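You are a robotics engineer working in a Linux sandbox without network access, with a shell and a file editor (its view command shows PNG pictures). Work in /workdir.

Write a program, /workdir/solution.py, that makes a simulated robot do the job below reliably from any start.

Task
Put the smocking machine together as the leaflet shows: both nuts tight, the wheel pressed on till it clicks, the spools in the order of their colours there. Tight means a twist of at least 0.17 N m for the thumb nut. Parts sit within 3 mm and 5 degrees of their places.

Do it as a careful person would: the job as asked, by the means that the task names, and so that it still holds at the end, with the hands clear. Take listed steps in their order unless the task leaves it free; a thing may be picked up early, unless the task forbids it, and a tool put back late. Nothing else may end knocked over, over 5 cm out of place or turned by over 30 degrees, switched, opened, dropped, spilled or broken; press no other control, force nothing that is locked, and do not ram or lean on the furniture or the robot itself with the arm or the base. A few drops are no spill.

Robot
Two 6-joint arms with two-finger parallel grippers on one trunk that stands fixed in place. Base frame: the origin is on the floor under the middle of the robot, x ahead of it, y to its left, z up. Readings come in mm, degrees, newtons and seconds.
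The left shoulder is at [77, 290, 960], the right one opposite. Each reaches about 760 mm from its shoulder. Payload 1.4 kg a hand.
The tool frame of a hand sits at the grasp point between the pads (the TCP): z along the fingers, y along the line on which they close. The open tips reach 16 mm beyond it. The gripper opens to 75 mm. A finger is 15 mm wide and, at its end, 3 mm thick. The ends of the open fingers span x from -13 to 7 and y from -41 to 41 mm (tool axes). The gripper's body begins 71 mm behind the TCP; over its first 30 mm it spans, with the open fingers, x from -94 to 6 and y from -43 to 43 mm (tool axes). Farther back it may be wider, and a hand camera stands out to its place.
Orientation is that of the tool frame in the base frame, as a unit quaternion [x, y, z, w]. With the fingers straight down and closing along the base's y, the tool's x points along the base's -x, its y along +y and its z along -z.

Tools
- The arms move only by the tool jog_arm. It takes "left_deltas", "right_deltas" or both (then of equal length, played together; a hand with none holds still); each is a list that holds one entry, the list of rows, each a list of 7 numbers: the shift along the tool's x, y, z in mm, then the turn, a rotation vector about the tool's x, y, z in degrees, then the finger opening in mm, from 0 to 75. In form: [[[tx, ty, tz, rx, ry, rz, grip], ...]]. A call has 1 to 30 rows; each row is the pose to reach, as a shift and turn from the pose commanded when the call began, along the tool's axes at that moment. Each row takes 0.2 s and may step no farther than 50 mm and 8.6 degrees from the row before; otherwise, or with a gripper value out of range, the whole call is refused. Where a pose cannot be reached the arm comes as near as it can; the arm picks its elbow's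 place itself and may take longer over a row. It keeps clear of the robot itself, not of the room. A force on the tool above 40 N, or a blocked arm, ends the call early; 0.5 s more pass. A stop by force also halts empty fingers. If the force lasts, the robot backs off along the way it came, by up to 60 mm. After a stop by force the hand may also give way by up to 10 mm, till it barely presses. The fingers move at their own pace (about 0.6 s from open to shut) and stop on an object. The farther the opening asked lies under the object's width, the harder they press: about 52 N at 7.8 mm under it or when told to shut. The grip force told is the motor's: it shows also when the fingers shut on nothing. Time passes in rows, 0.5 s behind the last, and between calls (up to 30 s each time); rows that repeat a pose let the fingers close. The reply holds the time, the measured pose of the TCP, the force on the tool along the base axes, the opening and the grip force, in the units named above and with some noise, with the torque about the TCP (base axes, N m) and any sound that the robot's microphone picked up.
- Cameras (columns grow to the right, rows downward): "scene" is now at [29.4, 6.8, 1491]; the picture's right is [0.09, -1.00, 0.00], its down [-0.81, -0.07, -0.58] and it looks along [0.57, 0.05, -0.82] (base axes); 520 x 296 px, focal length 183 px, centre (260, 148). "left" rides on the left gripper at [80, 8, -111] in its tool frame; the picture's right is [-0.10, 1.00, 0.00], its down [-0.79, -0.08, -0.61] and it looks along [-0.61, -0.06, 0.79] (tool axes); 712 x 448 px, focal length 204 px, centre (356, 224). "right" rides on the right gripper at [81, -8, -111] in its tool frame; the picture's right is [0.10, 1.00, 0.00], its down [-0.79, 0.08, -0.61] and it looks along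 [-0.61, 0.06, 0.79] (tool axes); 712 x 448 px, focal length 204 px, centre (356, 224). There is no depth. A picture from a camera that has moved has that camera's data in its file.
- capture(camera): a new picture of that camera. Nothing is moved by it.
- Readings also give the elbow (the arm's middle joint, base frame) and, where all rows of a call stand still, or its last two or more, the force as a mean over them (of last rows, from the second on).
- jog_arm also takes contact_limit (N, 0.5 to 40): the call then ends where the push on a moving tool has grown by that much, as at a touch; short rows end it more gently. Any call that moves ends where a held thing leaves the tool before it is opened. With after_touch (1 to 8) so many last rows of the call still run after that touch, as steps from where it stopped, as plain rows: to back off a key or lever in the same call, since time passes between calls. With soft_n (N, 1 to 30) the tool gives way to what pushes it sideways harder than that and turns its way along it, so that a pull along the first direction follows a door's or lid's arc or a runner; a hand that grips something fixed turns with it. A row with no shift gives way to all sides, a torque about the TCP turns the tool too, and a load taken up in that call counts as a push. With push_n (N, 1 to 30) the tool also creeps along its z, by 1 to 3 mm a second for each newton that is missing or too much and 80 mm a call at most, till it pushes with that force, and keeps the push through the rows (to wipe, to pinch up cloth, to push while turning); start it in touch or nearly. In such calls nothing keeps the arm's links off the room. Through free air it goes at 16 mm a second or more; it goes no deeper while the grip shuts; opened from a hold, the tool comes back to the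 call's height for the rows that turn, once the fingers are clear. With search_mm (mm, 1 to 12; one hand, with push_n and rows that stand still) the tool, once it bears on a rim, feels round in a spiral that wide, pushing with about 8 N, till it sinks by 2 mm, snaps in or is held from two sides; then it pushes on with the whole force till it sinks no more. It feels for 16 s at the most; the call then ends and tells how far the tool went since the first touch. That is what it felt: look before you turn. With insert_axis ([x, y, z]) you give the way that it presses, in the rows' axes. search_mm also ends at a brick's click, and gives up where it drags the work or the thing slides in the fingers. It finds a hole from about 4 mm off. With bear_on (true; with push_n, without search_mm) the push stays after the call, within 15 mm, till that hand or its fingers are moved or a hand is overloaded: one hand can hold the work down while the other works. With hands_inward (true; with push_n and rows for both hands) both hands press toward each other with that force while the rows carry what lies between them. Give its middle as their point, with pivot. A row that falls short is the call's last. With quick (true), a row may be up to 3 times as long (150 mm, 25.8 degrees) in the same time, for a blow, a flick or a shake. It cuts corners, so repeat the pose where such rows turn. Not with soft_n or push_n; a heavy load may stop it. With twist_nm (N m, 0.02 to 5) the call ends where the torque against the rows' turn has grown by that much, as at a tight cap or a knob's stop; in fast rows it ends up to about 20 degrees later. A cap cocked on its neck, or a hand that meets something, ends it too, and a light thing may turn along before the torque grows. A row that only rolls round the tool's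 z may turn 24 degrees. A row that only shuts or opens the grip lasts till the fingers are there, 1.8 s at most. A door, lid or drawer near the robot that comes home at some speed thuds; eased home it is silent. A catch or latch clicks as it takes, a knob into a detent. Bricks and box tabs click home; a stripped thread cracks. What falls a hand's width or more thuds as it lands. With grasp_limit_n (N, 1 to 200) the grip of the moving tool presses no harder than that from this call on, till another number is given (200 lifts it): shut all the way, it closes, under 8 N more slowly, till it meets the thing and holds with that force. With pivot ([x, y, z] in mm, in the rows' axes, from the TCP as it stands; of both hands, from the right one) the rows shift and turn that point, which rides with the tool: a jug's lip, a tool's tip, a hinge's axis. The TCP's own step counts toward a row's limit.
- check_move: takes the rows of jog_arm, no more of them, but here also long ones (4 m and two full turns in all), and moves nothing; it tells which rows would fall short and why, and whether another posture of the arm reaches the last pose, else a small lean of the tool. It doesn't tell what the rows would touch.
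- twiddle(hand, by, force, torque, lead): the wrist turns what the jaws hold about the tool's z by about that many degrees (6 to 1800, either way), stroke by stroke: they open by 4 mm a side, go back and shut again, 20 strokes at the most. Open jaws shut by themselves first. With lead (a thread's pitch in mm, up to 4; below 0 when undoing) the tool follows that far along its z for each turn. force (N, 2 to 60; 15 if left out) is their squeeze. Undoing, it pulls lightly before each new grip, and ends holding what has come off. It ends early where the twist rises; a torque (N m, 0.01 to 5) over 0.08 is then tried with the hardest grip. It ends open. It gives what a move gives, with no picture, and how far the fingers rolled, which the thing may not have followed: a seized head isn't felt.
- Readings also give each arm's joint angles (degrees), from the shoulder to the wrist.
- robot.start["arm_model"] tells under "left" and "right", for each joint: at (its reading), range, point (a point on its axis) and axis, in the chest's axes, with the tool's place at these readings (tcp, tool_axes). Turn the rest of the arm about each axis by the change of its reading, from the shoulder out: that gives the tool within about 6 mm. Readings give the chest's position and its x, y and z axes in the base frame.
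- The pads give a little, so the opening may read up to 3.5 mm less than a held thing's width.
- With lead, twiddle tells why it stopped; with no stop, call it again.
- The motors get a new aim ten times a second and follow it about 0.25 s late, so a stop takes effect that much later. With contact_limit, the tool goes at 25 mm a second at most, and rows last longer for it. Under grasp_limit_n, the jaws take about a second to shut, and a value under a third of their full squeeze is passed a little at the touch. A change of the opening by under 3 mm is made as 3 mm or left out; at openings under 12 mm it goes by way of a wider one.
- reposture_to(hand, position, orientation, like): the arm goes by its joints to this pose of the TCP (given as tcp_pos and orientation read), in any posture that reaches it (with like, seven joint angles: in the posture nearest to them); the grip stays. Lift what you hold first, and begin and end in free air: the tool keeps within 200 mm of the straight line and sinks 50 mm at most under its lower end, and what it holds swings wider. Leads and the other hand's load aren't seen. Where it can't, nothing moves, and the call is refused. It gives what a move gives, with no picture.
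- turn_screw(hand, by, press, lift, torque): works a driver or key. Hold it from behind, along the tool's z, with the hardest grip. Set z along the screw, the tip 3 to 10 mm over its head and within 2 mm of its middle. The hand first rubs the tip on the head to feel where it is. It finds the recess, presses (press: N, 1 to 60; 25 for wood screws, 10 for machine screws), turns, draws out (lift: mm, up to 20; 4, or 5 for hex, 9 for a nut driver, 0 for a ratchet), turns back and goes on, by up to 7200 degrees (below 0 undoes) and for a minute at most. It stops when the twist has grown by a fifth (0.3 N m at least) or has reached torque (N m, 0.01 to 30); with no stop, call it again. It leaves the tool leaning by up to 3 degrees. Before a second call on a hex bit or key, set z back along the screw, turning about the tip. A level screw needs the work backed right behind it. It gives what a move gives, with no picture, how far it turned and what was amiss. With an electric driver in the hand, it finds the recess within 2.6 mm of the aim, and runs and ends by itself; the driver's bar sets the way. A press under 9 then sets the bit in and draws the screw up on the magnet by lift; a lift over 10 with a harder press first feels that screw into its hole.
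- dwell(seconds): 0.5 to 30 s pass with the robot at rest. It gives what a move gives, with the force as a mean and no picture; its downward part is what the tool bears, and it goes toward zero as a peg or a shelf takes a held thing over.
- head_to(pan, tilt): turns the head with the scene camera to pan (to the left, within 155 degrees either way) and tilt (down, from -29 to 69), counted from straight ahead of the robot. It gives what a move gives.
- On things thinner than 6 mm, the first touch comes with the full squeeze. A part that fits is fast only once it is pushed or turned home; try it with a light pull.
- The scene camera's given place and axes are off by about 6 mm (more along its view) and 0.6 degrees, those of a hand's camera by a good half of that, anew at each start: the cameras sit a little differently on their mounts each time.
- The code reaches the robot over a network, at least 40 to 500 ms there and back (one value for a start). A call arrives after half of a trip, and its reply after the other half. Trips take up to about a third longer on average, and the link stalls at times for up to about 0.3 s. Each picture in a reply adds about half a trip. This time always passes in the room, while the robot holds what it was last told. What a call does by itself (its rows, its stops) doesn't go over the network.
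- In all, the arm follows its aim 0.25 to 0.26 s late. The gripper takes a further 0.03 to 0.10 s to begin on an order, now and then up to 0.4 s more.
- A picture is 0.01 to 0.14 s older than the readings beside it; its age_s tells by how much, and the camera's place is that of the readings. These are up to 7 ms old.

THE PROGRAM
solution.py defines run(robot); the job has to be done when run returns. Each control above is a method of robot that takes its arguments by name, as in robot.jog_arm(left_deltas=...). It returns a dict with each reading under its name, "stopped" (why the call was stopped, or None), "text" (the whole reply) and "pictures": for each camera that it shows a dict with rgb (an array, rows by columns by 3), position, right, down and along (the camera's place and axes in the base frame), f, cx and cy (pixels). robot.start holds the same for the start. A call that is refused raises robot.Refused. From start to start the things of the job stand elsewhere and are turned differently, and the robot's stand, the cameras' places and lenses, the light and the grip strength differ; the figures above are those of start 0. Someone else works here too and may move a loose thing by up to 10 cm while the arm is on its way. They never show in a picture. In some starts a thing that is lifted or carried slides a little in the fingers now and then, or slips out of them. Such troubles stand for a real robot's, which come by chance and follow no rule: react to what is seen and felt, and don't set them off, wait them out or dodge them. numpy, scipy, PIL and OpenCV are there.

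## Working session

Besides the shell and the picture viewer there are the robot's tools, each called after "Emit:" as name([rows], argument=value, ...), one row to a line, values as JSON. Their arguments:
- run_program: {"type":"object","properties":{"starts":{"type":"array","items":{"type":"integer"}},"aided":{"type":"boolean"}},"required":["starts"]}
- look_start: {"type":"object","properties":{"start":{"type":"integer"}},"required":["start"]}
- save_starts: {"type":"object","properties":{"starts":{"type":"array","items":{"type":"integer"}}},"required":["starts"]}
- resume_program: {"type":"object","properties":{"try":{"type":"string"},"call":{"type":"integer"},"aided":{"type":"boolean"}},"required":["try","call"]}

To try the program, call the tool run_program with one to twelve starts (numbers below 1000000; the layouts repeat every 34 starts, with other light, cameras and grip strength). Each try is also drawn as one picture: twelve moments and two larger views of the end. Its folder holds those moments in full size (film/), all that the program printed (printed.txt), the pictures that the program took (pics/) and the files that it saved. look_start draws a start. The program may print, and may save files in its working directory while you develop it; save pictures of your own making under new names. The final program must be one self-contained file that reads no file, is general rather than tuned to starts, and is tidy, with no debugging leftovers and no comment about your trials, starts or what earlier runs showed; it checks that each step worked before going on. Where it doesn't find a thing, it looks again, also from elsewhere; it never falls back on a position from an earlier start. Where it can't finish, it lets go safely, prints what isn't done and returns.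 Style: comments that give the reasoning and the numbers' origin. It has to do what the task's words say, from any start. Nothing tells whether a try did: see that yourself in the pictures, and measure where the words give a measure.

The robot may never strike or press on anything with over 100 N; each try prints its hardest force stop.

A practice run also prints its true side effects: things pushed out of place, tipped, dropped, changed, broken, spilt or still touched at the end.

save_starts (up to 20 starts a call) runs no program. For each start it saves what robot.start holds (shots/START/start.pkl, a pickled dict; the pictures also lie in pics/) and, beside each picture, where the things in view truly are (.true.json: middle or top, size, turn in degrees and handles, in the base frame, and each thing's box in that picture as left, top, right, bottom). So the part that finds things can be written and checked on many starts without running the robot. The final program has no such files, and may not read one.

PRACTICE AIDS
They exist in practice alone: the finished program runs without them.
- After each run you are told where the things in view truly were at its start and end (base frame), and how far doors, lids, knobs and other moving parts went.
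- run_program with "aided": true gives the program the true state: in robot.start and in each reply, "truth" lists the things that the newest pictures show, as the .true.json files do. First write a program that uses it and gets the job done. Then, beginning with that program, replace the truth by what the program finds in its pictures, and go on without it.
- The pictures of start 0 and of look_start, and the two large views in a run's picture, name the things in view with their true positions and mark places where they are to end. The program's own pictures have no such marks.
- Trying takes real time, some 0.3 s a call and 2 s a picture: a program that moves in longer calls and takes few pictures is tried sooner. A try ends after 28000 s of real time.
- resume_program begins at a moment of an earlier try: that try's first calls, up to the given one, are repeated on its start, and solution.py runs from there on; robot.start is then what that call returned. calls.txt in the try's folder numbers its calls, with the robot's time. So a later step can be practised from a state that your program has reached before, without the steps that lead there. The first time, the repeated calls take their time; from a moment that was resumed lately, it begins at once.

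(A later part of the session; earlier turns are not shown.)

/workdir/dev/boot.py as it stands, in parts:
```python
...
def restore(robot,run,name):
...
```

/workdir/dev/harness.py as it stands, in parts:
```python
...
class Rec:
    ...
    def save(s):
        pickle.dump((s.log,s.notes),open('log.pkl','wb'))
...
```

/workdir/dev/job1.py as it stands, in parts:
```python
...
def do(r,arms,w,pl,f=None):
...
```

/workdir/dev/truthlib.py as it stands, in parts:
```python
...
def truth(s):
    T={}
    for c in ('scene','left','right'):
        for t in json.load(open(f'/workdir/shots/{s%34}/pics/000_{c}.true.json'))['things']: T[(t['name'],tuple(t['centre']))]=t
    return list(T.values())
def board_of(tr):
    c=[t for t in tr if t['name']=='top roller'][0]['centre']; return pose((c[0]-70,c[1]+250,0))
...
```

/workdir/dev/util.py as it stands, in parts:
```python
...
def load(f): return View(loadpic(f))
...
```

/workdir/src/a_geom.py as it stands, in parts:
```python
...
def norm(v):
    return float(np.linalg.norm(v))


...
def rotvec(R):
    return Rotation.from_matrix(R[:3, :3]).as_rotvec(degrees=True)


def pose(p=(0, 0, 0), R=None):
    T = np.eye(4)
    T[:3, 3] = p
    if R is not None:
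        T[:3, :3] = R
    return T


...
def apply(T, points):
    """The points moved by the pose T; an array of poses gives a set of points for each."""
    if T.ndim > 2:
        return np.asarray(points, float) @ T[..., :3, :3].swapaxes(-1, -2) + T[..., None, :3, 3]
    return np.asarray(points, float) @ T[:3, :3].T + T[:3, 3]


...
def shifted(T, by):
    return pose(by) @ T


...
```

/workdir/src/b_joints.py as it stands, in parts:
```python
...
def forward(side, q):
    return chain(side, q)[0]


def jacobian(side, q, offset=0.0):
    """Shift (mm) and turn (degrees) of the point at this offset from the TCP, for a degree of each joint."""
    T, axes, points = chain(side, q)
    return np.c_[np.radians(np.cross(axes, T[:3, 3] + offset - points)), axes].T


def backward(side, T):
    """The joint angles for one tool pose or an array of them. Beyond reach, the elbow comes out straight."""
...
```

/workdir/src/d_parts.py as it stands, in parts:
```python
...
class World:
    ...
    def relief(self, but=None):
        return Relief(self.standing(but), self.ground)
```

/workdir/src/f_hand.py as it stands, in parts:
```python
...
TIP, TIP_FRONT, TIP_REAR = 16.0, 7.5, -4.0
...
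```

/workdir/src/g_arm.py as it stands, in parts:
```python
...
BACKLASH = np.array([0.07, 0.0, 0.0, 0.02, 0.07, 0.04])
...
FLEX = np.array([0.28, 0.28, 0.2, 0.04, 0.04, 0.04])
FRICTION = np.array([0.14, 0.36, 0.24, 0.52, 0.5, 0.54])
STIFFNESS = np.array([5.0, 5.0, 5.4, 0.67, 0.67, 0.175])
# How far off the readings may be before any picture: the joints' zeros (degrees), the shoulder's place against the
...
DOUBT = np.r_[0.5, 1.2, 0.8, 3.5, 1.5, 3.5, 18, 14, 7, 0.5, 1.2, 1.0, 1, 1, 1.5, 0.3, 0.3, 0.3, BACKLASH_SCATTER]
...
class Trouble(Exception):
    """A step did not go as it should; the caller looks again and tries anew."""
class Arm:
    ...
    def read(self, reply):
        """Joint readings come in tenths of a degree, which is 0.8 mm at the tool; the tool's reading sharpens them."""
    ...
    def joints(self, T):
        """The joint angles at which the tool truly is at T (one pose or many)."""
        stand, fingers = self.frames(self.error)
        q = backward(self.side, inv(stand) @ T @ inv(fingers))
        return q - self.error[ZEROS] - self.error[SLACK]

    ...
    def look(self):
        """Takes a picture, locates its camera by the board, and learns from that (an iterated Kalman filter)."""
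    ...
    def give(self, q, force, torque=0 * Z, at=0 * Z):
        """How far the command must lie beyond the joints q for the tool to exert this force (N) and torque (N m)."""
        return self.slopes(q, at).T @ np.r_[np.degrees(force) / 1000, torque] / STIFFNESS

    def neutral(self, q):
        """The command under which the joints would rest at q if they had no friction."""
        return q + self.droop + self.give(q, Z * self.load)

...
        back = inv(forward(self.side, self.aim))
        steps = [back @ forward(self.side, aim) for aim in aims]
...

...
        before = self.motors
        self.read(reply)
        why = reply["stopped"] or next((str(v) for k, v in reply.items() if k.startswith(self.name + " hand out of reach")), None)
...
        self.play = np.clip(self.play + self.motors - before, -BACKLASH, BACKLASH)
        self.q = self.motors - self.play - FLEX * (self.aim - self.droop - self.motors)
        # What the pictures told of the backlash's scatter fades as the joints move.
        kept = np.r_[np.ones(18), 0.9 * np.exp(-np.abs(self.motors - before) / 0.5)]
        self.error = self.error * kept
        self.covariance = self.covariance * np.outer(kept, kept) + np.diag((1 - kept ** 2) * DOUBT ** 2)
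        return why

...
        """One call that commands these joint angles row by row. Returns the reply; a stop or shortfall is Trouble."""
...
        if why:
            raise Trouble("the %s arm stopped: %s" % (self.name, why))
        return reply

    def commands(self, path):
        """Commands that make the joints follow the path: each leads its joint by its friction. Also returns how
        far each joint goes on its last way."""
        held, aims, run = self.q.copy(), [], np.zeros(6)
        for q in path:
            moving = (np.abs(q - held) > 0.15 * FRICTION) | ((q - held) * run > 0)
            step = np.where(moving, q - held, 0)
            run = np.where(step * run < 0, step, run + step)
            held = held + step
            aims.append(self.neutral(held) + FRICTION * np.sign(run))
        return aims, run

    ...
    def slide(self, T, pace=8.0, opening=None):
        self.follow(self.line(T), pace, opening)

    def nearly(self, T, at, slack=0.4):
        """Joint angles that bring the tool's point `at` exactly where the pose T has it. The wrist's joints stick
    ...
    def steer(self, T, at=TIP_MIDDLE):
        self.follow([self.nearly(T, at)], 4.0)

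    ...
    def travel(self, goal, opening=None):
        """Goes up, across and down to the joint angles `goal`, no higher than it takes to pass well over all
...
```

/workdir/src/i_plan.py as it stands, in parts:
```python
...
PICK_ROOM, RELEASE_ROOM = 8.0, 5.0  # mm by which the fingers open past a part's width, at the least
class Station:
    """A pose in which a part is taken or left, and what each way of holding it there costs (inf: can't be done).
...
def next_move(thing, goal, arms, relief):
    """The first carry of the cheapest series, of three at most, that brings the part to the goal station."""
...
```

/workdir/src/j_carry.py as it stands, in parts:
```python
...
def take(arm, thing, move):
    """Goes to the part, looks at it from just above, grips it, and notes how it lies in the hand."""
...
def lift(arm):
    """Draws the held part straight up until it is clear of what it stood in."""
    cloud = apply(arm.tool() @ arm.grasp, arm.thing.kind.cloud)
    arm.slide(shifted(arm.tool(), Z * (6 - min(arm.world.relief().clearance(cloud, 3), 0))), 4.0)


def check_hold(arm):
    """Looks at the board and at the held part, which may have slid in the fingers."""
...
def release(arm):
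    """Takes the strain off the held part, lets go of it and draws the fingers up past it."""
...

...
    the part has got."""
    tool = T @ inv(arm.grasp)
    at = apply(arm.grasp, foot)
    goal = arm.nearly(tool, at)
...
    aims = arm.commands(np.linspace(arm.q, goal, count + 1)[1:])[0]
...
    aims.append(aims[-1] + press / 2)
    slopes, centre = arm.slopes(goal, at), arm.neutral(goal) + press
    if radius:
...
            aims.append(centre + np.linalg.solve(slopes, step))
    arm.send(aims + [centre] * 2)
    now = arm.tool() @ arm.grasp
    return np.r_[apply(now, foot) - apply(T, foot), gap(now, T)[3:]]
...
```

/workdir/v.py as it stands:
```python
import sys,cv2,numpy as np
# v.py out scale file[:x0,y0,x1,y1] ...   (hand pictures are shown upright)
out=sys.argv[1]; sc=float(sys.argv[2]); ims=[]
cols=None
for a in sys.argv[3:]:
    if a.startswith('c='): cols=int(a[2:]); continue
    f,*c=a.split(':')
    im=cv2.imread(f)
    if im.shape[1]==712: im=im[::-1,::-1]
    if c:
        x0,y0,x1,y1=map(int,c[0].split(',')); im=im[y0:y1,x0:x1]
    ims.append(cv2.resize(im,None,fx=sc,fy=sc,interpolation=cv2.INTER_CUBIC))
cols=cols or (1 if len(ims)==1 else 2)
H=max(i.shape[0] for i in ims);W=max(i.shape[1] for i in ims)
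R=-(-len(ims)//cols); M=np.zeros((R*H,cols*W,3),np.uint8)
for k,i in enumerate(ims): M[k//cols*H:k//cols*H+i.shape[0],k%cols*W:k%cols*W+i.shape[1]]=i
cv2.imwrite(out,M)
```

```bash
cd /workdir && python - <<'E'
s=open('src/g_arm.py').read()
s=s.replace("0.67, 0.67, 0.5])","0.67, 0.67, 0.175])")
old=s[s.index("    def send(self"):s.index("    def commands(self")]
new='''    def rows(self, aims, opening):
        back = inv(forward(self.side, self.aim))
        steps = [back @ forward(self.side, aim) for aim in aims]
        return {self.name + "_deltas": [[np.r_[T[:3, 3], rotvec(T), opening].tolist() for T in steps]]}

    def moved(self, reply, aim):
        """Takes note of a call that commanded `aim` last. Returns why it fell short, if it did."""
        before = self.motors
        self.read(reply)
        why = reply["stopped"] or next((str(v) for k, v in reply.items() if k.startswith(self.name + " hand out of reach")), None)
        self.aim = np.array(self.motors if why else aim)  # after a stop the robot commands the pose that it has got to
        self.play = np.clip(self.play + self.motors - before, -BACKLASH, BACKLASH)
        self.q = self.motors - self.play - FLEX * (self.aim - self.droop - self.motors)
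        # What the pictures told of the backlash's scatter fades as the joints move.
        kept = np.r_[np.ones(18), 0.9 * np.exp(-np.abs(self.motors - before) / 0.5)]
        self.error = self.error * kept
        self.covariance = self.covariance * np.outer(kept, kept) + np.diag((1 - kept ** 2) * DOUBT ** 2)
        return why

    def send(self, aims, opening=None, **options):
        """One call that commands these joint angles row by row. Returns the reply; a stop or shortfall is Trouble."""
        self.opening = self.opening if opening is None else float(opening)
        reply = self.robot.jog_arm(**self.rows(aims, self.opening), **options)
        why = self.moved(reply, aims[-1])
        if why:
            raise Trouble("the %s arm stopped: %s" % (self.name, why))
        return reply

'''
s=s.replace(old,new)
open('src/g_arm.py','w').write(s)
s=open('src/j_carry.py').read()
s=s[:s.index("def push_down")]+'''def push(arm, T, foot, force, radius=0.0, turn=0.0, way=-Z):
    """Brings the held part to the pose T and bears on along `way` with `force`, while the hand circles by `radius`
    and turns to and fro by `turn`, so that the part's point `foot` finds its way. Returns the step from T to where
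    the part has got."""
    tool = T @ inv(arm.grasp)
    at = apply(arm.grasp, foot)
    goal = arm.nearly(tool, at)
    count = 2 + int(norm(gap(tool, arm.tool())[:3]) / 4)
    aims = arm.commands(np.linspace(arm.q, goal, count + 1)[1:])[0]
    press = arm.give(goal, way * force, at=at)
    aims.append(aims[-1] + press / 2)
    slopes, centre = arm.slopes(goal, at), arm.neutral(goal) + press
    if radius:
        for k in range(1, 14):
            circling = radius * rot(way, 60 * k) @ np.roll(way, 1)
            step = min(k / 4, 1, (14 - k) / 4) * np.r_[circling, way * turn * np.sin(k * np.pi / 2)]
            aims.append(centre + np.linalg.solve(slopes, step))
    arm.send(aims + [centre] * 2)
    now = arm.tool() @ arm.grasp
    return np.r_[apply(now, foot) - apply(T, foot), gap(now, T)[3:]]
push_down = push  # DEV
'''
open('src/j_carry.py','w').write(s)
E
cat > solution.py <<'E'
import sys; sys.path[:0]=['/workdir/src','/workdir/dev']
from job1 import *
def run(robot):
    r,(arms,w)=restore(robot,18,'s2'); r.s=7
    try: do(r,arms,w,None,wheel)
    finally: r.save()
def wheel(r,arms,w,_):
    T=pose((25,-106,D),LYING); L=arms[0]
    th=[t for t in w.things if t.kind is WHEEL][0]; roller=[t for t in w.things if t.kind is DRIVE_ROLLER][0]
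    goal=Station(WHEEL,T,-Y*25,RELEASE_ROOM,1.0)
    m=next_move(th,goal,arms[1:],w.relief(th)); a=m.arm; print(a.name,m.cost,m.end is goal)
    take(a,th,m); lift(a); check_hold(a)
    over=lambda h: shifted(m.left,-Y*h)@inv(a.grasp)
    def st(tag,rep=None):
        check_hold(a); t={t['name']:t['centre'] for t in r.truth}
        print('ST',tag,gap(a.tool()@a.grasp,m.left),t.get('hand wheel'),t.get('drive roller'),t.get('smocking machine base'),a.force,L.force,rep and [x for x in rep['text'].split('\n') if not x.startswith(('left','right','chest','head','clock'))])
    a.travel(a.joints(over(26))); st('far'); a.slide(over(18)); st('near')
    foot=-6.9*Z
    for k in range(3):
        a.steer(over(16.5),apply(a.grasp,foot)); g=gap(a.tool()@a.grasp,m.left); print(g)
        if norm(g[[0,2]])<.6: break
    for h in (11,8,4):
        print(push(a,shifted(m.left,-Y*h),foot,3,2.5,0,Y)); st('push%d'%h)
    corner=np.array([TIP_FRONT,0,TIP])
    back=lambda d: pose((25,94+d,D),rot(Z,90)@rot(Y,35)@DOWN)@pose(-corner)
    print('left',L.joints(back(0)))
    L.travel(L.joints(back(20)),0.); L.look(); L.slide(back(10)); L.look(); L.steer(back(7),corner)
    print('left at',gap(L.tool(),back(0)))
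    for F in (2,6,10,14,18,22,26,30):
        qs=[L.nearly(back(0),corner),a.nearly(over(0),apply(a.grasp,0*Z))]
        aims=[L.neutral(qs[0])+L.give(qs[0],-Y*F,at=corner),a.neutral(qs[1])+a.give(qs[1],Y*F,at=apply(a.grasp,0*Z))]
        rows={}
        for b,aim in zip(arms,aims): rows.update(b.rows(list(np.linspace(b.aim,aim,6)[1:])+[aim]*2,b.opening))
        rep=r.jog_arm(**rows); why=[b.moved(rep,aim) for b,aim in zip(arms,aims)]
        st(F,rep); print('   left',gap(L.tool(),back(0)),why)
        if 'click' in rep['text'] or any(why): break
    aims=[b.neutral(b.q) for b in arms]; rows={}
    for b,aim in zip(arms,aims): rows.update(b.rows(list(np.linspace(b.aim,aim,6)[1:])+[aim]*2,b.opening))
    rep=r.jog_arm(**rows); why=[b.moved(rep,aim) for b,aim in zip(arms,aims)]; st('relaxed',rep)
    L.slide(back(15)); release(a); a.look()
E
```

```text
(no output)
```

Emit:
resume_program(try="018_start7", call=109, aided=true)

```text
start 7: the program ran to its end; ended at 358 s after 55 calls; force stops 0; side effects: none; picture: runs/024_start7/film.png
truly, at the start (base frame, mm): slotted cheek middle [510.0, 185.0, 793.0], turned -90.0 degrees; bearing block middle [389.0, 179.0, 756.0], turned -164.0 degrees; top strap middle [255.0, 134.0, 744.0], turned -17.0 degrees; slotted cheek middle [510.0, 115.0, 793.0], turned -90.0 degrees; bearing block middle [510.0, 270.0, 756.0], turned 30.0 degrees; top strap middle [373.0, 61.0, 753.0], turned -20.0 degrees; drive roller middle [460.0, -360.0, 767.0], turned 180.0 degrees; top roller middle [530.0, -350.0, 767.0], turned 180.0 degrees; gathering spool middle [510.0, 34.0, 764.0], turned 101.0 degrees; gathering spool middle [384.0, 280.0, 764.0], turned 41.0 degrees; gathering spool middle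 [330.0, 50.0, 764.0], turned -90.0 degrees; gathering spool middle [306.0, 203.0, 764.0], turned -90.0 degrees; gathering spool middle [410.0, 222.0, 764.0], turned -76.0 degrees; thumb nut middle [360.0, -255.0, 756.0], turned -135.0 degrees; thumb nut middle [313.0, -181.0, 756.0], turned -173.0 degrees; hand wheel middle [336.0, -420.0, 773.0], turned 180.0 degrees
truly, at the end (base frame, mm): slotted cheek middle [485.0, -14.0, 795.0], turned -90.0 degrees; bearing block middle [389.0, 179.0, 756.0], turned -164.0 degrees; top strap middle [255.0, 134.0, 744.0], turned -17.0 degrees; slotted cheek middle [486.0, -184.0, 795.0], turned -90.0 degrees; top strap middle [373.0, 61.0, 753.0], turned -20.0 degrees; drive roller middle [485.0, -106.0, 787.0], turned -180.0 degrees; top roller middle [530.0, -350.0, 767.0], turned 180.0 degrees; gathering spool middle [510.0, 34.0, 764.0], turned 101.0 degrees; gathering spool middle [384.0, 280.0, 764.0], turned 41.0 degrees; gathering spool middle [330.0, 50.0, 764.0], turned -90.0 degrees; gathering spool middle [306.0, 203.0, 764.0], turned -90.0 degrees; gathering spool middle [410.0, 222.0, 764.0], turned -76.0 degrees; thumb nut middle [360.0, -255.0, 756.0], turned -135.0 degrees; thumb nut middle [313.0, -181.0, 756.0], turned -173.0 degrees; hand wheel middle [486.0, -207.0, 787.0], turned -179.0 degrees; smocking machine base middle [460.0, -99.0, 768.0], turned -90.0 degrees
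1 2344 [-0.4  -0.89  0.39 -0.08 -0.05 -0.08]
  hold 0.91 182 [-0.05  0.01  0.06 -0.   -0.01  0.  ] 42.5 [-6.16 -6.52  2.82]
ST 10 [ 0.9  -1.79  0.63 -0.31  0.03  0.2 ] [486.0, -208.0, 787.0] [485.0, -106.0, 787.0] [460.0, -100.0, 768.0] [-6.16 -6.52  2.82] [0.7  6.24 1.56] []
   left [-1.98  0.93 -0.87  1.29  0.12 -0.21] [None, None]
look right 0.81 2337 [ 0.02 -0.87 -0.37 -0.04  0.04 -0.12]
  hold 0.91 182 [-0.01  0.02  0.01  0.    0.01 -0.  ] 42.5 [  4.37 -13.7    2.16]
ST 14 [ 0.7  -1.76  0.86 -0.41 -0.24  0.23] [486.0, -208.0, 787.0] [485.0, -106.0, 787.0] [460.0, -100.0, 768.0] [  4.37 -13.7    2.16] [-7.52 10.99  2.21] []
   left [-0.67  0.65 -1.56  1.57 -0.09 -0.2 ] [None, None]
look right 0.80 2324 [ 0.12 -0.9   0.25 -0.07 -0.09 -0.11]
  hold 0.91 180 [-0.    0.   -0.02 -0.   -0.01  0.  ] 42.5 [ -5.97 -12.72   5.06]
ST 18 [ 0.8  -1.62  0.74 -0.83 -0.2   0.41] [486.0, -208.0, 787.0] [485.0, -106.0, 787.0] [460.0, -100.0, 768.0] [ -5.97 -12.72   5.06] [-6.75 12.55  0.65] []
   left [-2.96  0.29 -3.59  1.91  0.13 -0.34] [None, None]
look right 0.80 2329 [-0.   -0.87 -0.1  -0.03 -0.03 -0.11]
  hold 0.91 180 [ 0.01 -0.   -0.01 -0.01  0.02  0.01] 42.5 [  4.07 -18.65   5.14]
ST 22 [ 0.83 -1.58  0.84 -0.87 -0.36  0.43] [486.0, -207.0, 787.0] [485.0, -106.0, 787.0] [460.0, -100.0, 768.0] [  4.07 -18.65   5.14] [-6.3  14.06  0.98] []
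   left [-3.22  0.6  -3.45  2.36  0.18 -0.41] [None, None]
look right 0.79 2291 [ 0.03 -1.15 -0.29 -0.22 -0.09 -0.14]
  hold 0.91 182 [ 0.03 -0.   -0.14 -0.01 -0.07  0.01] 42.5 [ -4.73 -19.43   6.17]
ST 26 [ 0.82 -0.55  1.47 -1.66 -0.51  0.85] [486.0, -207.0, 787.0] [486.0, -106.0, 788.0] [460.0, -100.0, 768.0] [ -4.73 -19.43   6.17] [ 1.28  9.86 -0.94] ['heard: snap']
   left [-8.39 -3.86 -4.2   2.61  0.65 -1.11] [None, None]
look right 0.79 2290 [ 0.03 -0.87  0.28 -0.07 -0.15 -0.1 ]
  hold 0.89 179 [ 0.15 -0.01 -0.33 -0.01 -0.12  0.02] 42.5 [ -2.04 -21.93   7.77]
ST 30 [ 0.82 -0.74  1.6  -1.84 -0.53  0.85] [486.0, -207.0, 787.0] [485.0, -106.0, 788.0] [460.0, -99.0, 768.0] [ -2.04 -21.93   7.77] [ 0.15 13.36 -0.23] []
   left [-9.05 -3.96 -4.92  2.67  0.75 -1.14] [None, None]
look right 0.79 2291 [ 0.19 -0.94 -0.09  0.07  0.17 -0.17]
  hold 0.88 176 [ 0.01  0.01 -0.2  -0.   -0.03  0.  ] 42.5 [ 0.39 -1.7  -0.89]
ST relaxed [ 0.87 -1.24  2.07 -1.84 -0.45  0.65] [486.0, -207.0, 787.0] [485.0, -106.0, 787.0] [460.0, -99.0, 768.0] [ 0.39 -1.7  -0.89] [-6.57  2.89  0.57] []
look right 0.79 2170 [-0.45 -0.07  0.38  0.   -0.01  0.06]
```

```bash
cd /workdir; grep -vE "^look|^travel|hold" runs/024_start7/printed.txt | cut -c1-220 | head -30
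```

```text
right 2.531326616761894 True
sight hand wheel 0.79 118 [ 0.22  0.58  0.05 -0.21  0.   -0.32]
sight hand wheel 0.83 120 [-0.07  0.06  0.05 -0.12  0.    0.1 ]
  at part [ 1.2  -1.46  0.01 -0.27 -0.21  0.07]
  at part [ 1.05 -0.91 -0.17 -0.22 -0.18  0.13]
  at part [ 0.98 -0.75 -0.02 -0.2  -0.18  0.14]
  width 42.5 44.0 [ 2.57 -3.86 -0.89]
  held 0.74 112 [ 0.01  0.49  0.16 -0.58 -0.   -0.09] [-0.69  0.49  0.16 -0.58 -0.18  0.16]
ST far [ -0.22 -27.14   0.9   -0.01   0.08  -0.19] [485.0, -233.0, 787.0] [485.0, -109.0, 787.0] None [-0.5  0.4  2.2] [5.7 1.6 0.9] None
ST near [  0.73 -18.74  -0.71  -0.15  -0.09  -0.22] [486.0, -225.0, 785.0] [485.0, -109.0, 787.0] None [ 6.3 -2.4 -3.7] [5.7 1.6 0.9] None
[ -0.62 -16.56  -0.56  -0.11   0.01   0.04]
[  3.8  -17.18   1.88  -0.21  -0.71   0.04]
[  1.   -16.68   0.54  -0.14  -0.26   0.05]
[0.72 1.57 0.47 0.02 0.07 0.17]
ST push11 [ 0.57 -8.37  1.49  0.02  0.02  0.24] [486.0, -215.0, 787.0] [485.0, -110.0, 787.0] None [-7.2  1.6  0.4] [5.7 1.6 0.9] None
[ 0.45  1.81  1.46  0.54 -0.47  0.32]
ST push8 [ 0.69 -6.62  1.52  0.59 -0.47  0.2 ] [486.0, -213.0, 787.0] [485.0, -110.0, 787.0] None [-1.7  0.8 -0.4] [5.7 1.6 0.9] None
[ 0.18  1.95  1.11  0.52 -0.31  0.1 ]
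ST push4 [ 0.56 -2.74  1.07  0.53 -0.35 -0.04] [486.0, -209.0, 787.0] [485.0, -107.0, 787.0] None [-2.  -1.4  0.4] [5.7 1.6 0.9] None
left [ 19.14  55.14  80.5   34.51  55.55 116.84]
left at [-0.24  8.11 -1.43  0.21  0.01 -0.05]
ST 2 [ 0.74 -2.13  0.96  0.43 -0.22 -0.13] [486.0, -208.0, 787.0] [485.0, -106.0, 787.0] [460.0, -100.0, 768.0] [-0.02 -4.33 -0.12] [-3.45  3.55  1.45] []
   left [ 1.19  1.25  2.18  0.29 -0.38 -0.22] [None, None]
ST 6 [ 0.6  -2.02  0.89  0.2  -0.26 -0.09] [486.0, -208.0, 787.0] [485.0, -106.0, 787.0] [460.0, -100.0, 768.0] [-1.42 -6.64  1.66] [-4.12  4.88  1.72] []
   left [ 0.12  1.57 -0.02  0.75 -0.13 -0.09] [None, None]
ST 10 [ 0.9  -1.79  0.63 -0.31  0.03  0.2 ] [486.0, -208.0, 787.0] [485.0, -106.0, 787.0] [460.0, -100.0, 768.0] [-6.16 -6.52  2.82] [0.7  6.24 1.56] []
   left [-1.98  0.93 -0.87  1.29  0.12 -0.21] [None, None]
ST 14 [ 0.7  -1.76  0.86 -0.41 -0.24  0.23] [486.0, -208.0, 787.0] [485.0, -106.0, 787.0] [460.0, -100.0, 768.0] [  4.37 -13.7    2.16] [-7.52 10.99  2.21] []
   left [-0.67  0.65 -1.56  1.57 -0.09 -0.2 ] [None, None]
ST 18 [ 0.8  -1.62  0.74 -0.83 -0.2   0.41] [486.0, -208.0, 787.0] [485.0, -106.0, 787.0] [460.0, -100.0, 768.0] [ -5.97 -12.72   5.06] [-6.75 12.55  0.65] []
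```

```bash
cd /workdir && export OMP_NUM_THREADS=1 && cat > /tmp/t.py <<'E'
import sys; sys.path[:0]=['/workdir/src','/workdir/dev']
from job1 import *
log,_=pickle.load(open('runs/024_start7/log.pkl','rb'))
n,(arms,w)=pickle.load(open('runs/018_start7/ck_s2.pkl','rb'))
for n,name,k,q in log:
    if name!='jog_arm': continue
    for a in arms:
        if a.name+'_deltas' not in k: continue
        r=np.array(k[a.name+'_deltas'][0])[-1]
        a.aim=backward(a.side,forward(a.side,a.aim)@pose(r[:3],rot(r[3:6]))); a.read(q)
        if len(k)==2:
            J=jacobian(a.side,a.motors); tau=-J.T@np.r_[np.degrees(a.force)/1000,a.moment]
            print(n,a.name[0],'lag',a.aim-a.motors,'tau',tau,'K',tau/(a.aim-a.motors),a.moment)
E
python /tmp/t.py; python v.py /tmp/a.png 2.5 $(ls runs/024_start7/pics/*right.png | tail -1):200,130,520,400 $(ls runs/024_start7/pics/*left.png | tail -1):200,130,520,400
```

```text
142 l lag [ 0.25  0.24 -0.08 -0.44 -0.76  0.49] tau [ 0.54  0.06 -0.93 -0.66  0.12  0.2 ] K [ 2.13  0.24 11.88  1.5  -0.16  0.4 ] [-0.12 -0.04 -0.02]
142 r lag [ 0.41 -0.01 -0.08  0.12  0.01  0.35] tau [ 1.76  0.07  0.18  0.13 -0.47  0.08] K [  4.26  -6.23  -2.43   1.1  -37.27   0.23] [ 0.01 -0.04  0.07]
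144 l lag [ 0.49 -0.   -0.04 -1.1  -1.4   0.25] tau [ 0.92 -0.04 -1.25 -0.89  0.02  0.2 ] K [ 1.87 83.92 30.54  0.81 -0.01  0.8 ] [-0.07 -0.01 -0.01]
144 r lag [ 0.62  0.12 -0.23  0.23 -0.95 -0.03] tau [ 2.71  0.59  0.15 -0.1  -0.52  0.07] K [ 4.34  4.78 -0.65 -0.42  0.55 -2.31] [ 0.   -0.04 -0.01]
146 l lag [ 0.5   0.16 -0.25 -1.89 -2.72 -0.14] tau [ 2.9   0.47 -0.08 -0.23 -0.46 -0.08] K [5.81 2.93 0.33 0.12 0.17 0.56] [-0.02  0.05  0.02]
146 r lag [ 0.67 -0.05  0.45 -0.43 -2.32  0.07] tau [ 2.27  0.24 -1.24 -1.02 -0.42  0.26] K [ 3.37 -4.98 -2.73  2.35  0.18  3.81] [ 0.04 -0.02 -0.02]
148 l lag [ 0.72 -0.04  0.01 -2.32 -3.67 -0.11] tau [ 2.57 -0.7  -2.81 -1.87 -0.43  0.34] K [   3.55   19.03 -269.8     0.81    0.12   -3.09] [ 0.   -0.02 -0.01]
148 r lag [ 1.05  0.11  0.13  0.08 -2.54 -0.  ] tau [ 6.16  1.76  2.32  1.01 -1.07 -0.2 ] K [ 5.89 16.67 18.37 11.91  0.42 54.09] [0.07 0.03 0.01]
150 l lag [ 0.85 -0.08 -0.3  -2.71 -4.53 -0.13] tau [ 3.43 -1.42 -3.17 -1.91 -0.77  0.3 ] K [ 4.04 18.19 10.7   0.7   0.17 -2.37] [-0.07 -0.02 -0.01]
150 r lag [ 1.13  0.27  0.08  0.26 -3.92  0.02] tau [ 4.91  1.22 -0.58 -0.94 -0.78  0.22] K [ 4.34  4.58 -6.97 -3.55  0.2  13.51] [ 0.07  0.01 -0.04]
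152 l lag [ 1.07 -0.08 -0.16 -3.59 -5.53 -0.08] tau [ 4.21 -1.32 -3.16 -1.96 -0.95  0.25] K [ 3.96 16.6  19.43  0.55  0.17 -3.2 ] [-0.04  0.01  0.01]
152 r lag [ 1.37  0.29  0.21  0.32 -4.54  0.02] tau [ 8.24  2.92  2.91  0.97 -1.35 -0.22] K [  6.     9.92  13.65   3.04   0.3  -14.38] [-0.03  0.07  0.  ]
154 l lag [ 0.8  -0.13 -0.2  -4.45 -6.21  0.15] tau [ 4.52 -0.94 -1.08 -0.58 -1.26 -0.1 ] K [ 5.62  7.11  5.38  0.13  0.2  -0.63] [ 0.08  0.08 -0.03]
154 r lag [ 1.38  0.61  0.09  0.56 -5.79 -0.  ] tau [ 7.75  1.97  0.25 -0.61 -1.37  0.25] K [  5.62   3.23   2.74  -1.08   0.24 -57.5 ] [ 0.08 -0.01  0.04]
156 l lag [ 1.04 -0.2  -0.31 -4.79 -6.85  0.1 ] tau [ 5.75 -0.94 -1.59 -0.93 -1.36 -0.11] K [ 5.53  4.63  5.04  0.19  0.2  -1.15] [-0.06  0.08  0.06]
156 r lag [ 1.61  0.53  0.3   0.42 -6.65  0.02] tau [ 9.12  3.09  1.55 -0.06 -1.43  0.09] K [ 5.66  5.86  5.17 -0.15  0.22  4.7 ] [ 0.04 -0.04 -0.04]
158 l lag [ 0.01 -0.01 -0.05 -0.32 -0.29  0.09] tau [-0.71 -0.89 -2.09 -1.27  0.24  0.33] K [-82.05 176.41  39.28   3.92  -0.82   3.78] [-0.11 -0.02 -0.03]
158 r lag [ 0.22  0.1  -0.22  0.12 -0.3  -0.08] tau [ 0.81 -0.27  0.01  0.11 -0.14 -0.06] K [ 3.78 -2.64 -0.05  0.91  0.46  0.81] [ 0.16 -0.01 -0.06]
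```

View /tmp/a.png

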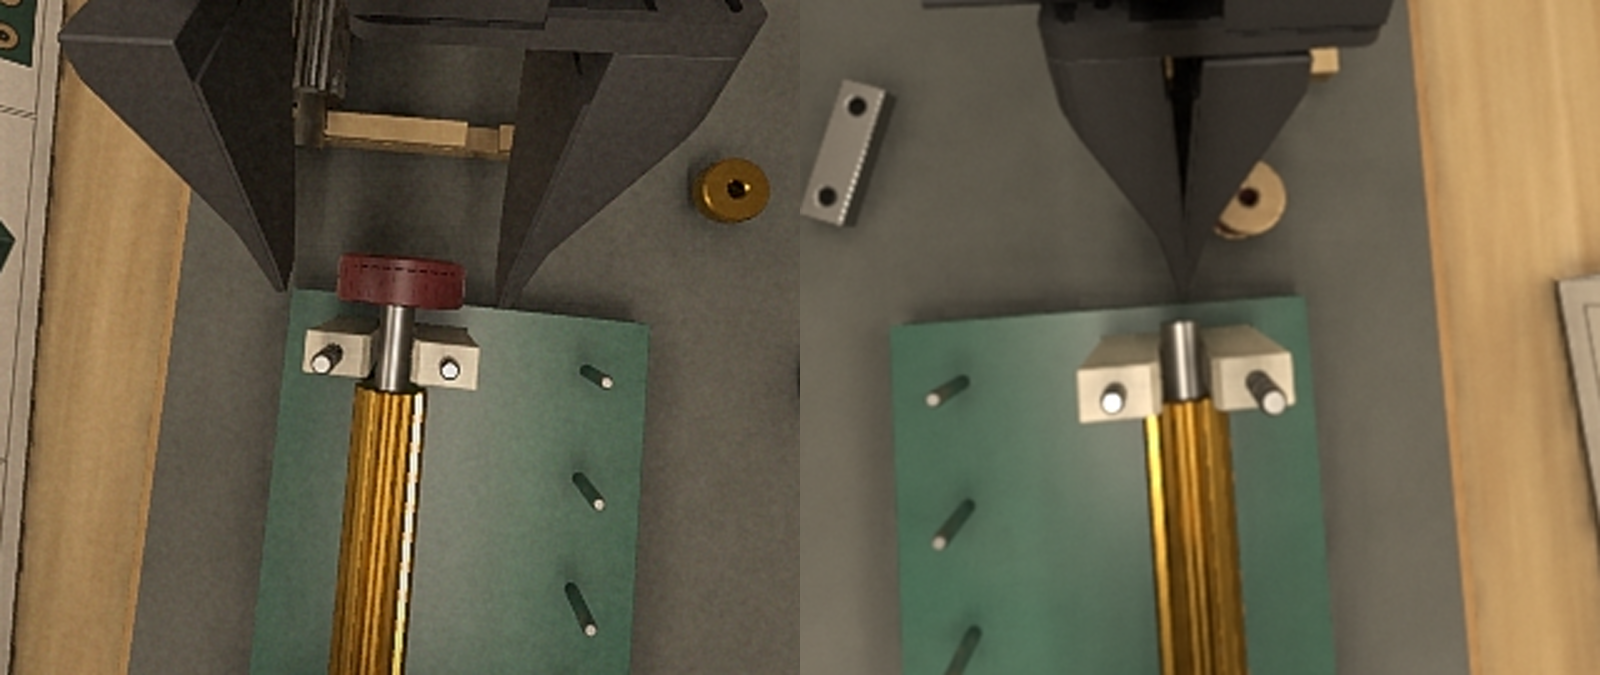

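```bash
cd /workdir && export OMP_NUM_THREADS=1 && sed -i 's/0.67, 0.67, 0.175\])/0.68, 0.18, 0.175])/' src/g_arm.py && ls runs/004_start0/pics/*.png | xargs -n1 basename | tr '\n' ' '; python v.py /tmp/a.png 0.5 runs/004_start0/pics/0[0-9]*_{left,right}.png c=4
```

```text
000_left.png 000_right.png 000_scene.png 002_scene.png 004_right.png 007_right.png 009_right.png 012_right.png 014_right.png 
```

View /tmp/a.png

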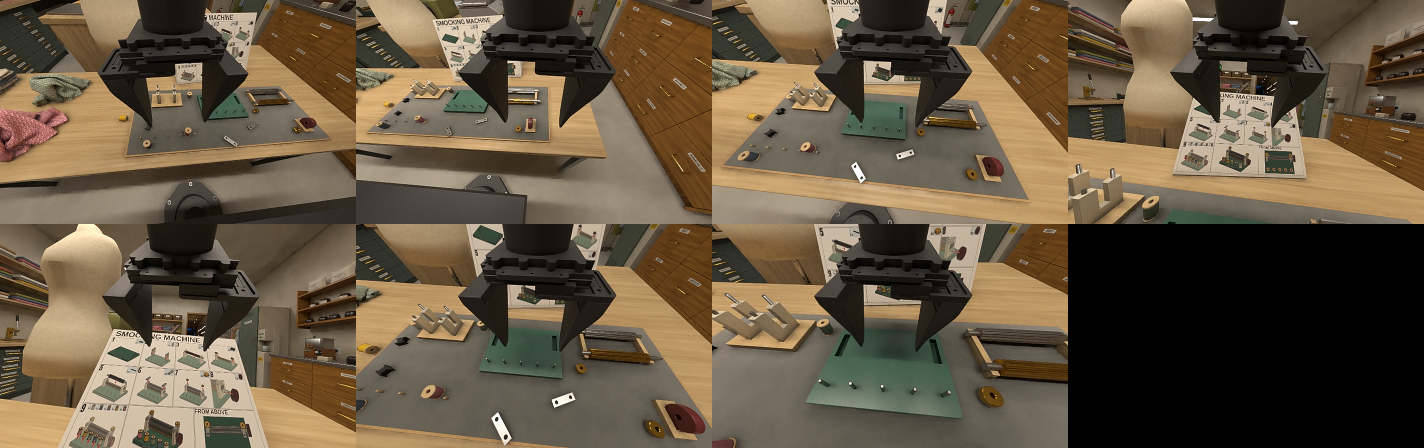

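```bash
cd /workdir && python v.py /tmp/b.png 4 runs/004_start0/pics/009_right.png:130,280,530,448 runs/004_start0/pics/007_right.png:200,250,500,370 c=1; python v.py /tmp/c.png 2 runs/017_start7/pics/$(ls runs/017_start7/pics | grep right.png | tail -1)
```

```text
(no output)
```

View /tmp/b.png

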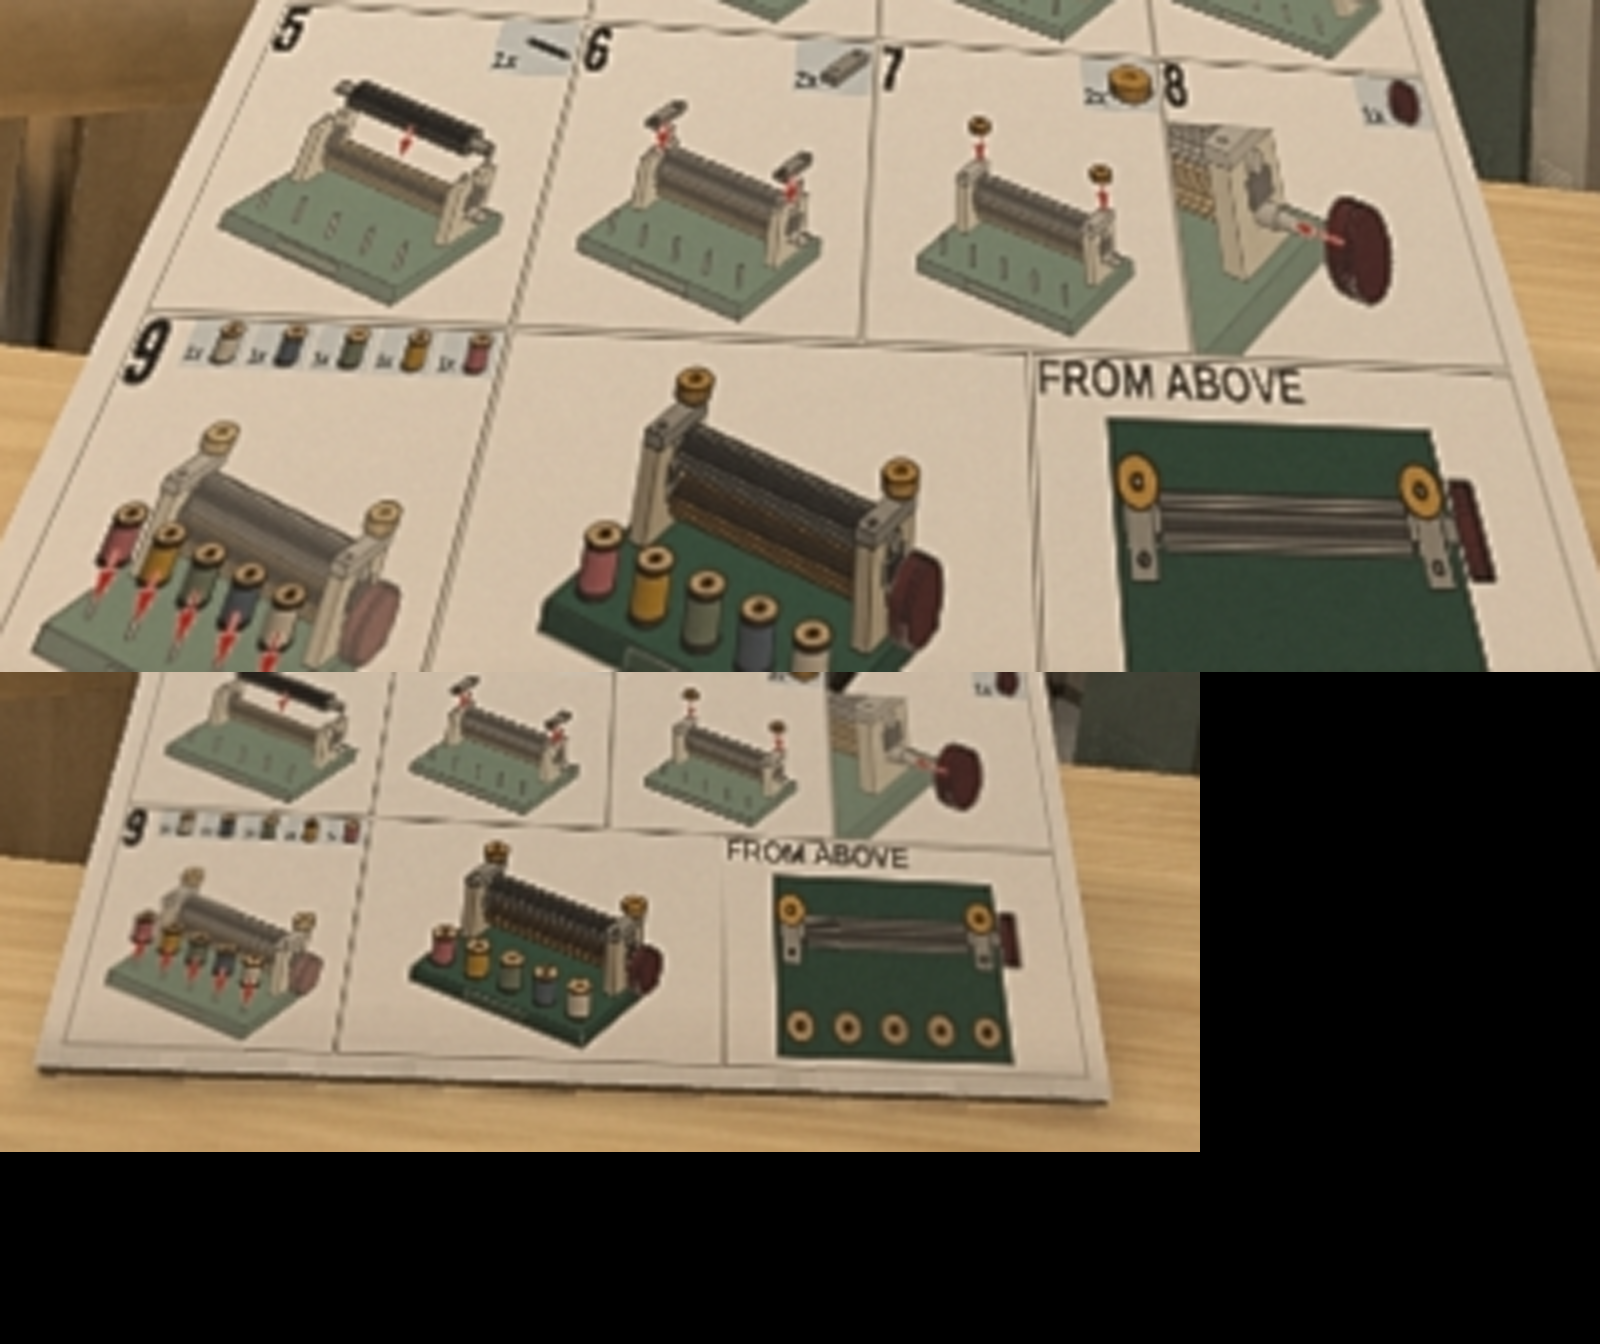

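```bash
cd /workdir && export OMP_NUM_THREADS=1 && cat > /tmp/t.py <<'E'
import sys,glob; sys.path[:0]=['/workdir/src','/workdir/dev']
from job1 import *
seen=set()
for f in sorted(glob.glob('runs/*/log.pkl')):
    log=pickle.load(open(f,'rb')); log=log[0] if isinstance(log,tuple) else log
    for e in log:
        for t in (e[3].get('truth') or []) if isinstance(e,tuple) and len(e)==4 else []:
            if t['name'] not in KINDS and (t['name'],f[9:]) not in seen: seen.add((t['name'],f[9:])); print(f,t)
P={}
for s in range(34):
    tr=truth(s); B=board_of(tr)
    for t in tr:
        if t['name'] not in KINDS: print(s,B[:2,3],t['name'],apply(inv(B),t['centre']),t['size'],t['yaw'],t['tilt'])
        else: P.setdefault(t['name'],[]).append(apply(inv(B),t['centre']))
for k,v in P.items(): print(k,len(v),np.min(v,0),np.max(v,0))
print([tuple(board_of(truth(s))[:2,3].astype(int).tolist()) for s in range(34)])
E
python /tmp/t.py | cut -c1-420 | awk '!/smocking machine base|parts board/ || NR<4'
```

```text
runs/013_start7/log.pkl {'name': 'smocking machine base', 'centre': [460.0, -100.0, 768.0], 'size': [200.0, 140.0, 38.0], 'yaw': -90.0, 'tilt': 0, 'foot_top_z': [749.0, 787.0]}
runs/019_start7/log.pkl {'name': 'smocking parts board', 'centre': [430.0, -100.0, 753.0], 'size': [800.0, 320.0, 27.0], 'yaw': -90.0, 'tilt': 0, 'foot_top_z': [740.0, 767.0]}
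runs/019_start7/log.pkl {'name': 'smocking leaflet', 'centre': [749.0, -206.0, 873.0], 'size': [420.0, 193.0, 265.0], 'yaw': -86.0, 'tilt': 0, 'foot_top_z': [740.0, 1005.0]}
slotted cheek 68 [ 50. 215. 793.] [ 50. 285. 793.]
bearing block 68 [-159.  251.  747.] [ 60. 495. 756.]
top strap 66 [-219. -160.  744.] [117. 415. 753.]
drive roller 34 [   0. -260.  767.] [   0. -260.  767.]
top roller 34 [  70. -250.  767.] [  70. -250.  767.]
gathering spool 170 [-159. -136.  751.] [ 79. 496. 764.]
thumb nut 68 [-213. -413.  747.] [160. 104. 756.]
hand wheel 34 [-124. -320.  773.] [-123. -320.  773.]
[(510, -100), (460, 0), (560, 0), (510, -50), (510, -100), (410, 0), (460, -50), (460, -100), (460, 50), (460, 0), (410, -50), (460, 0), (510, -50), (460, -50), (510, -50), (510, -50), (410, 0), (410, 50), (460, -100), (460, -150), (560, 0), (560, -150), (460, 0), (560, 0), (510, 50), (560, 0), (410, 0), (510, -50), (510, -100), (410, -50), (460, 0), (410, -50), (560, 0), (460, -150)]
```

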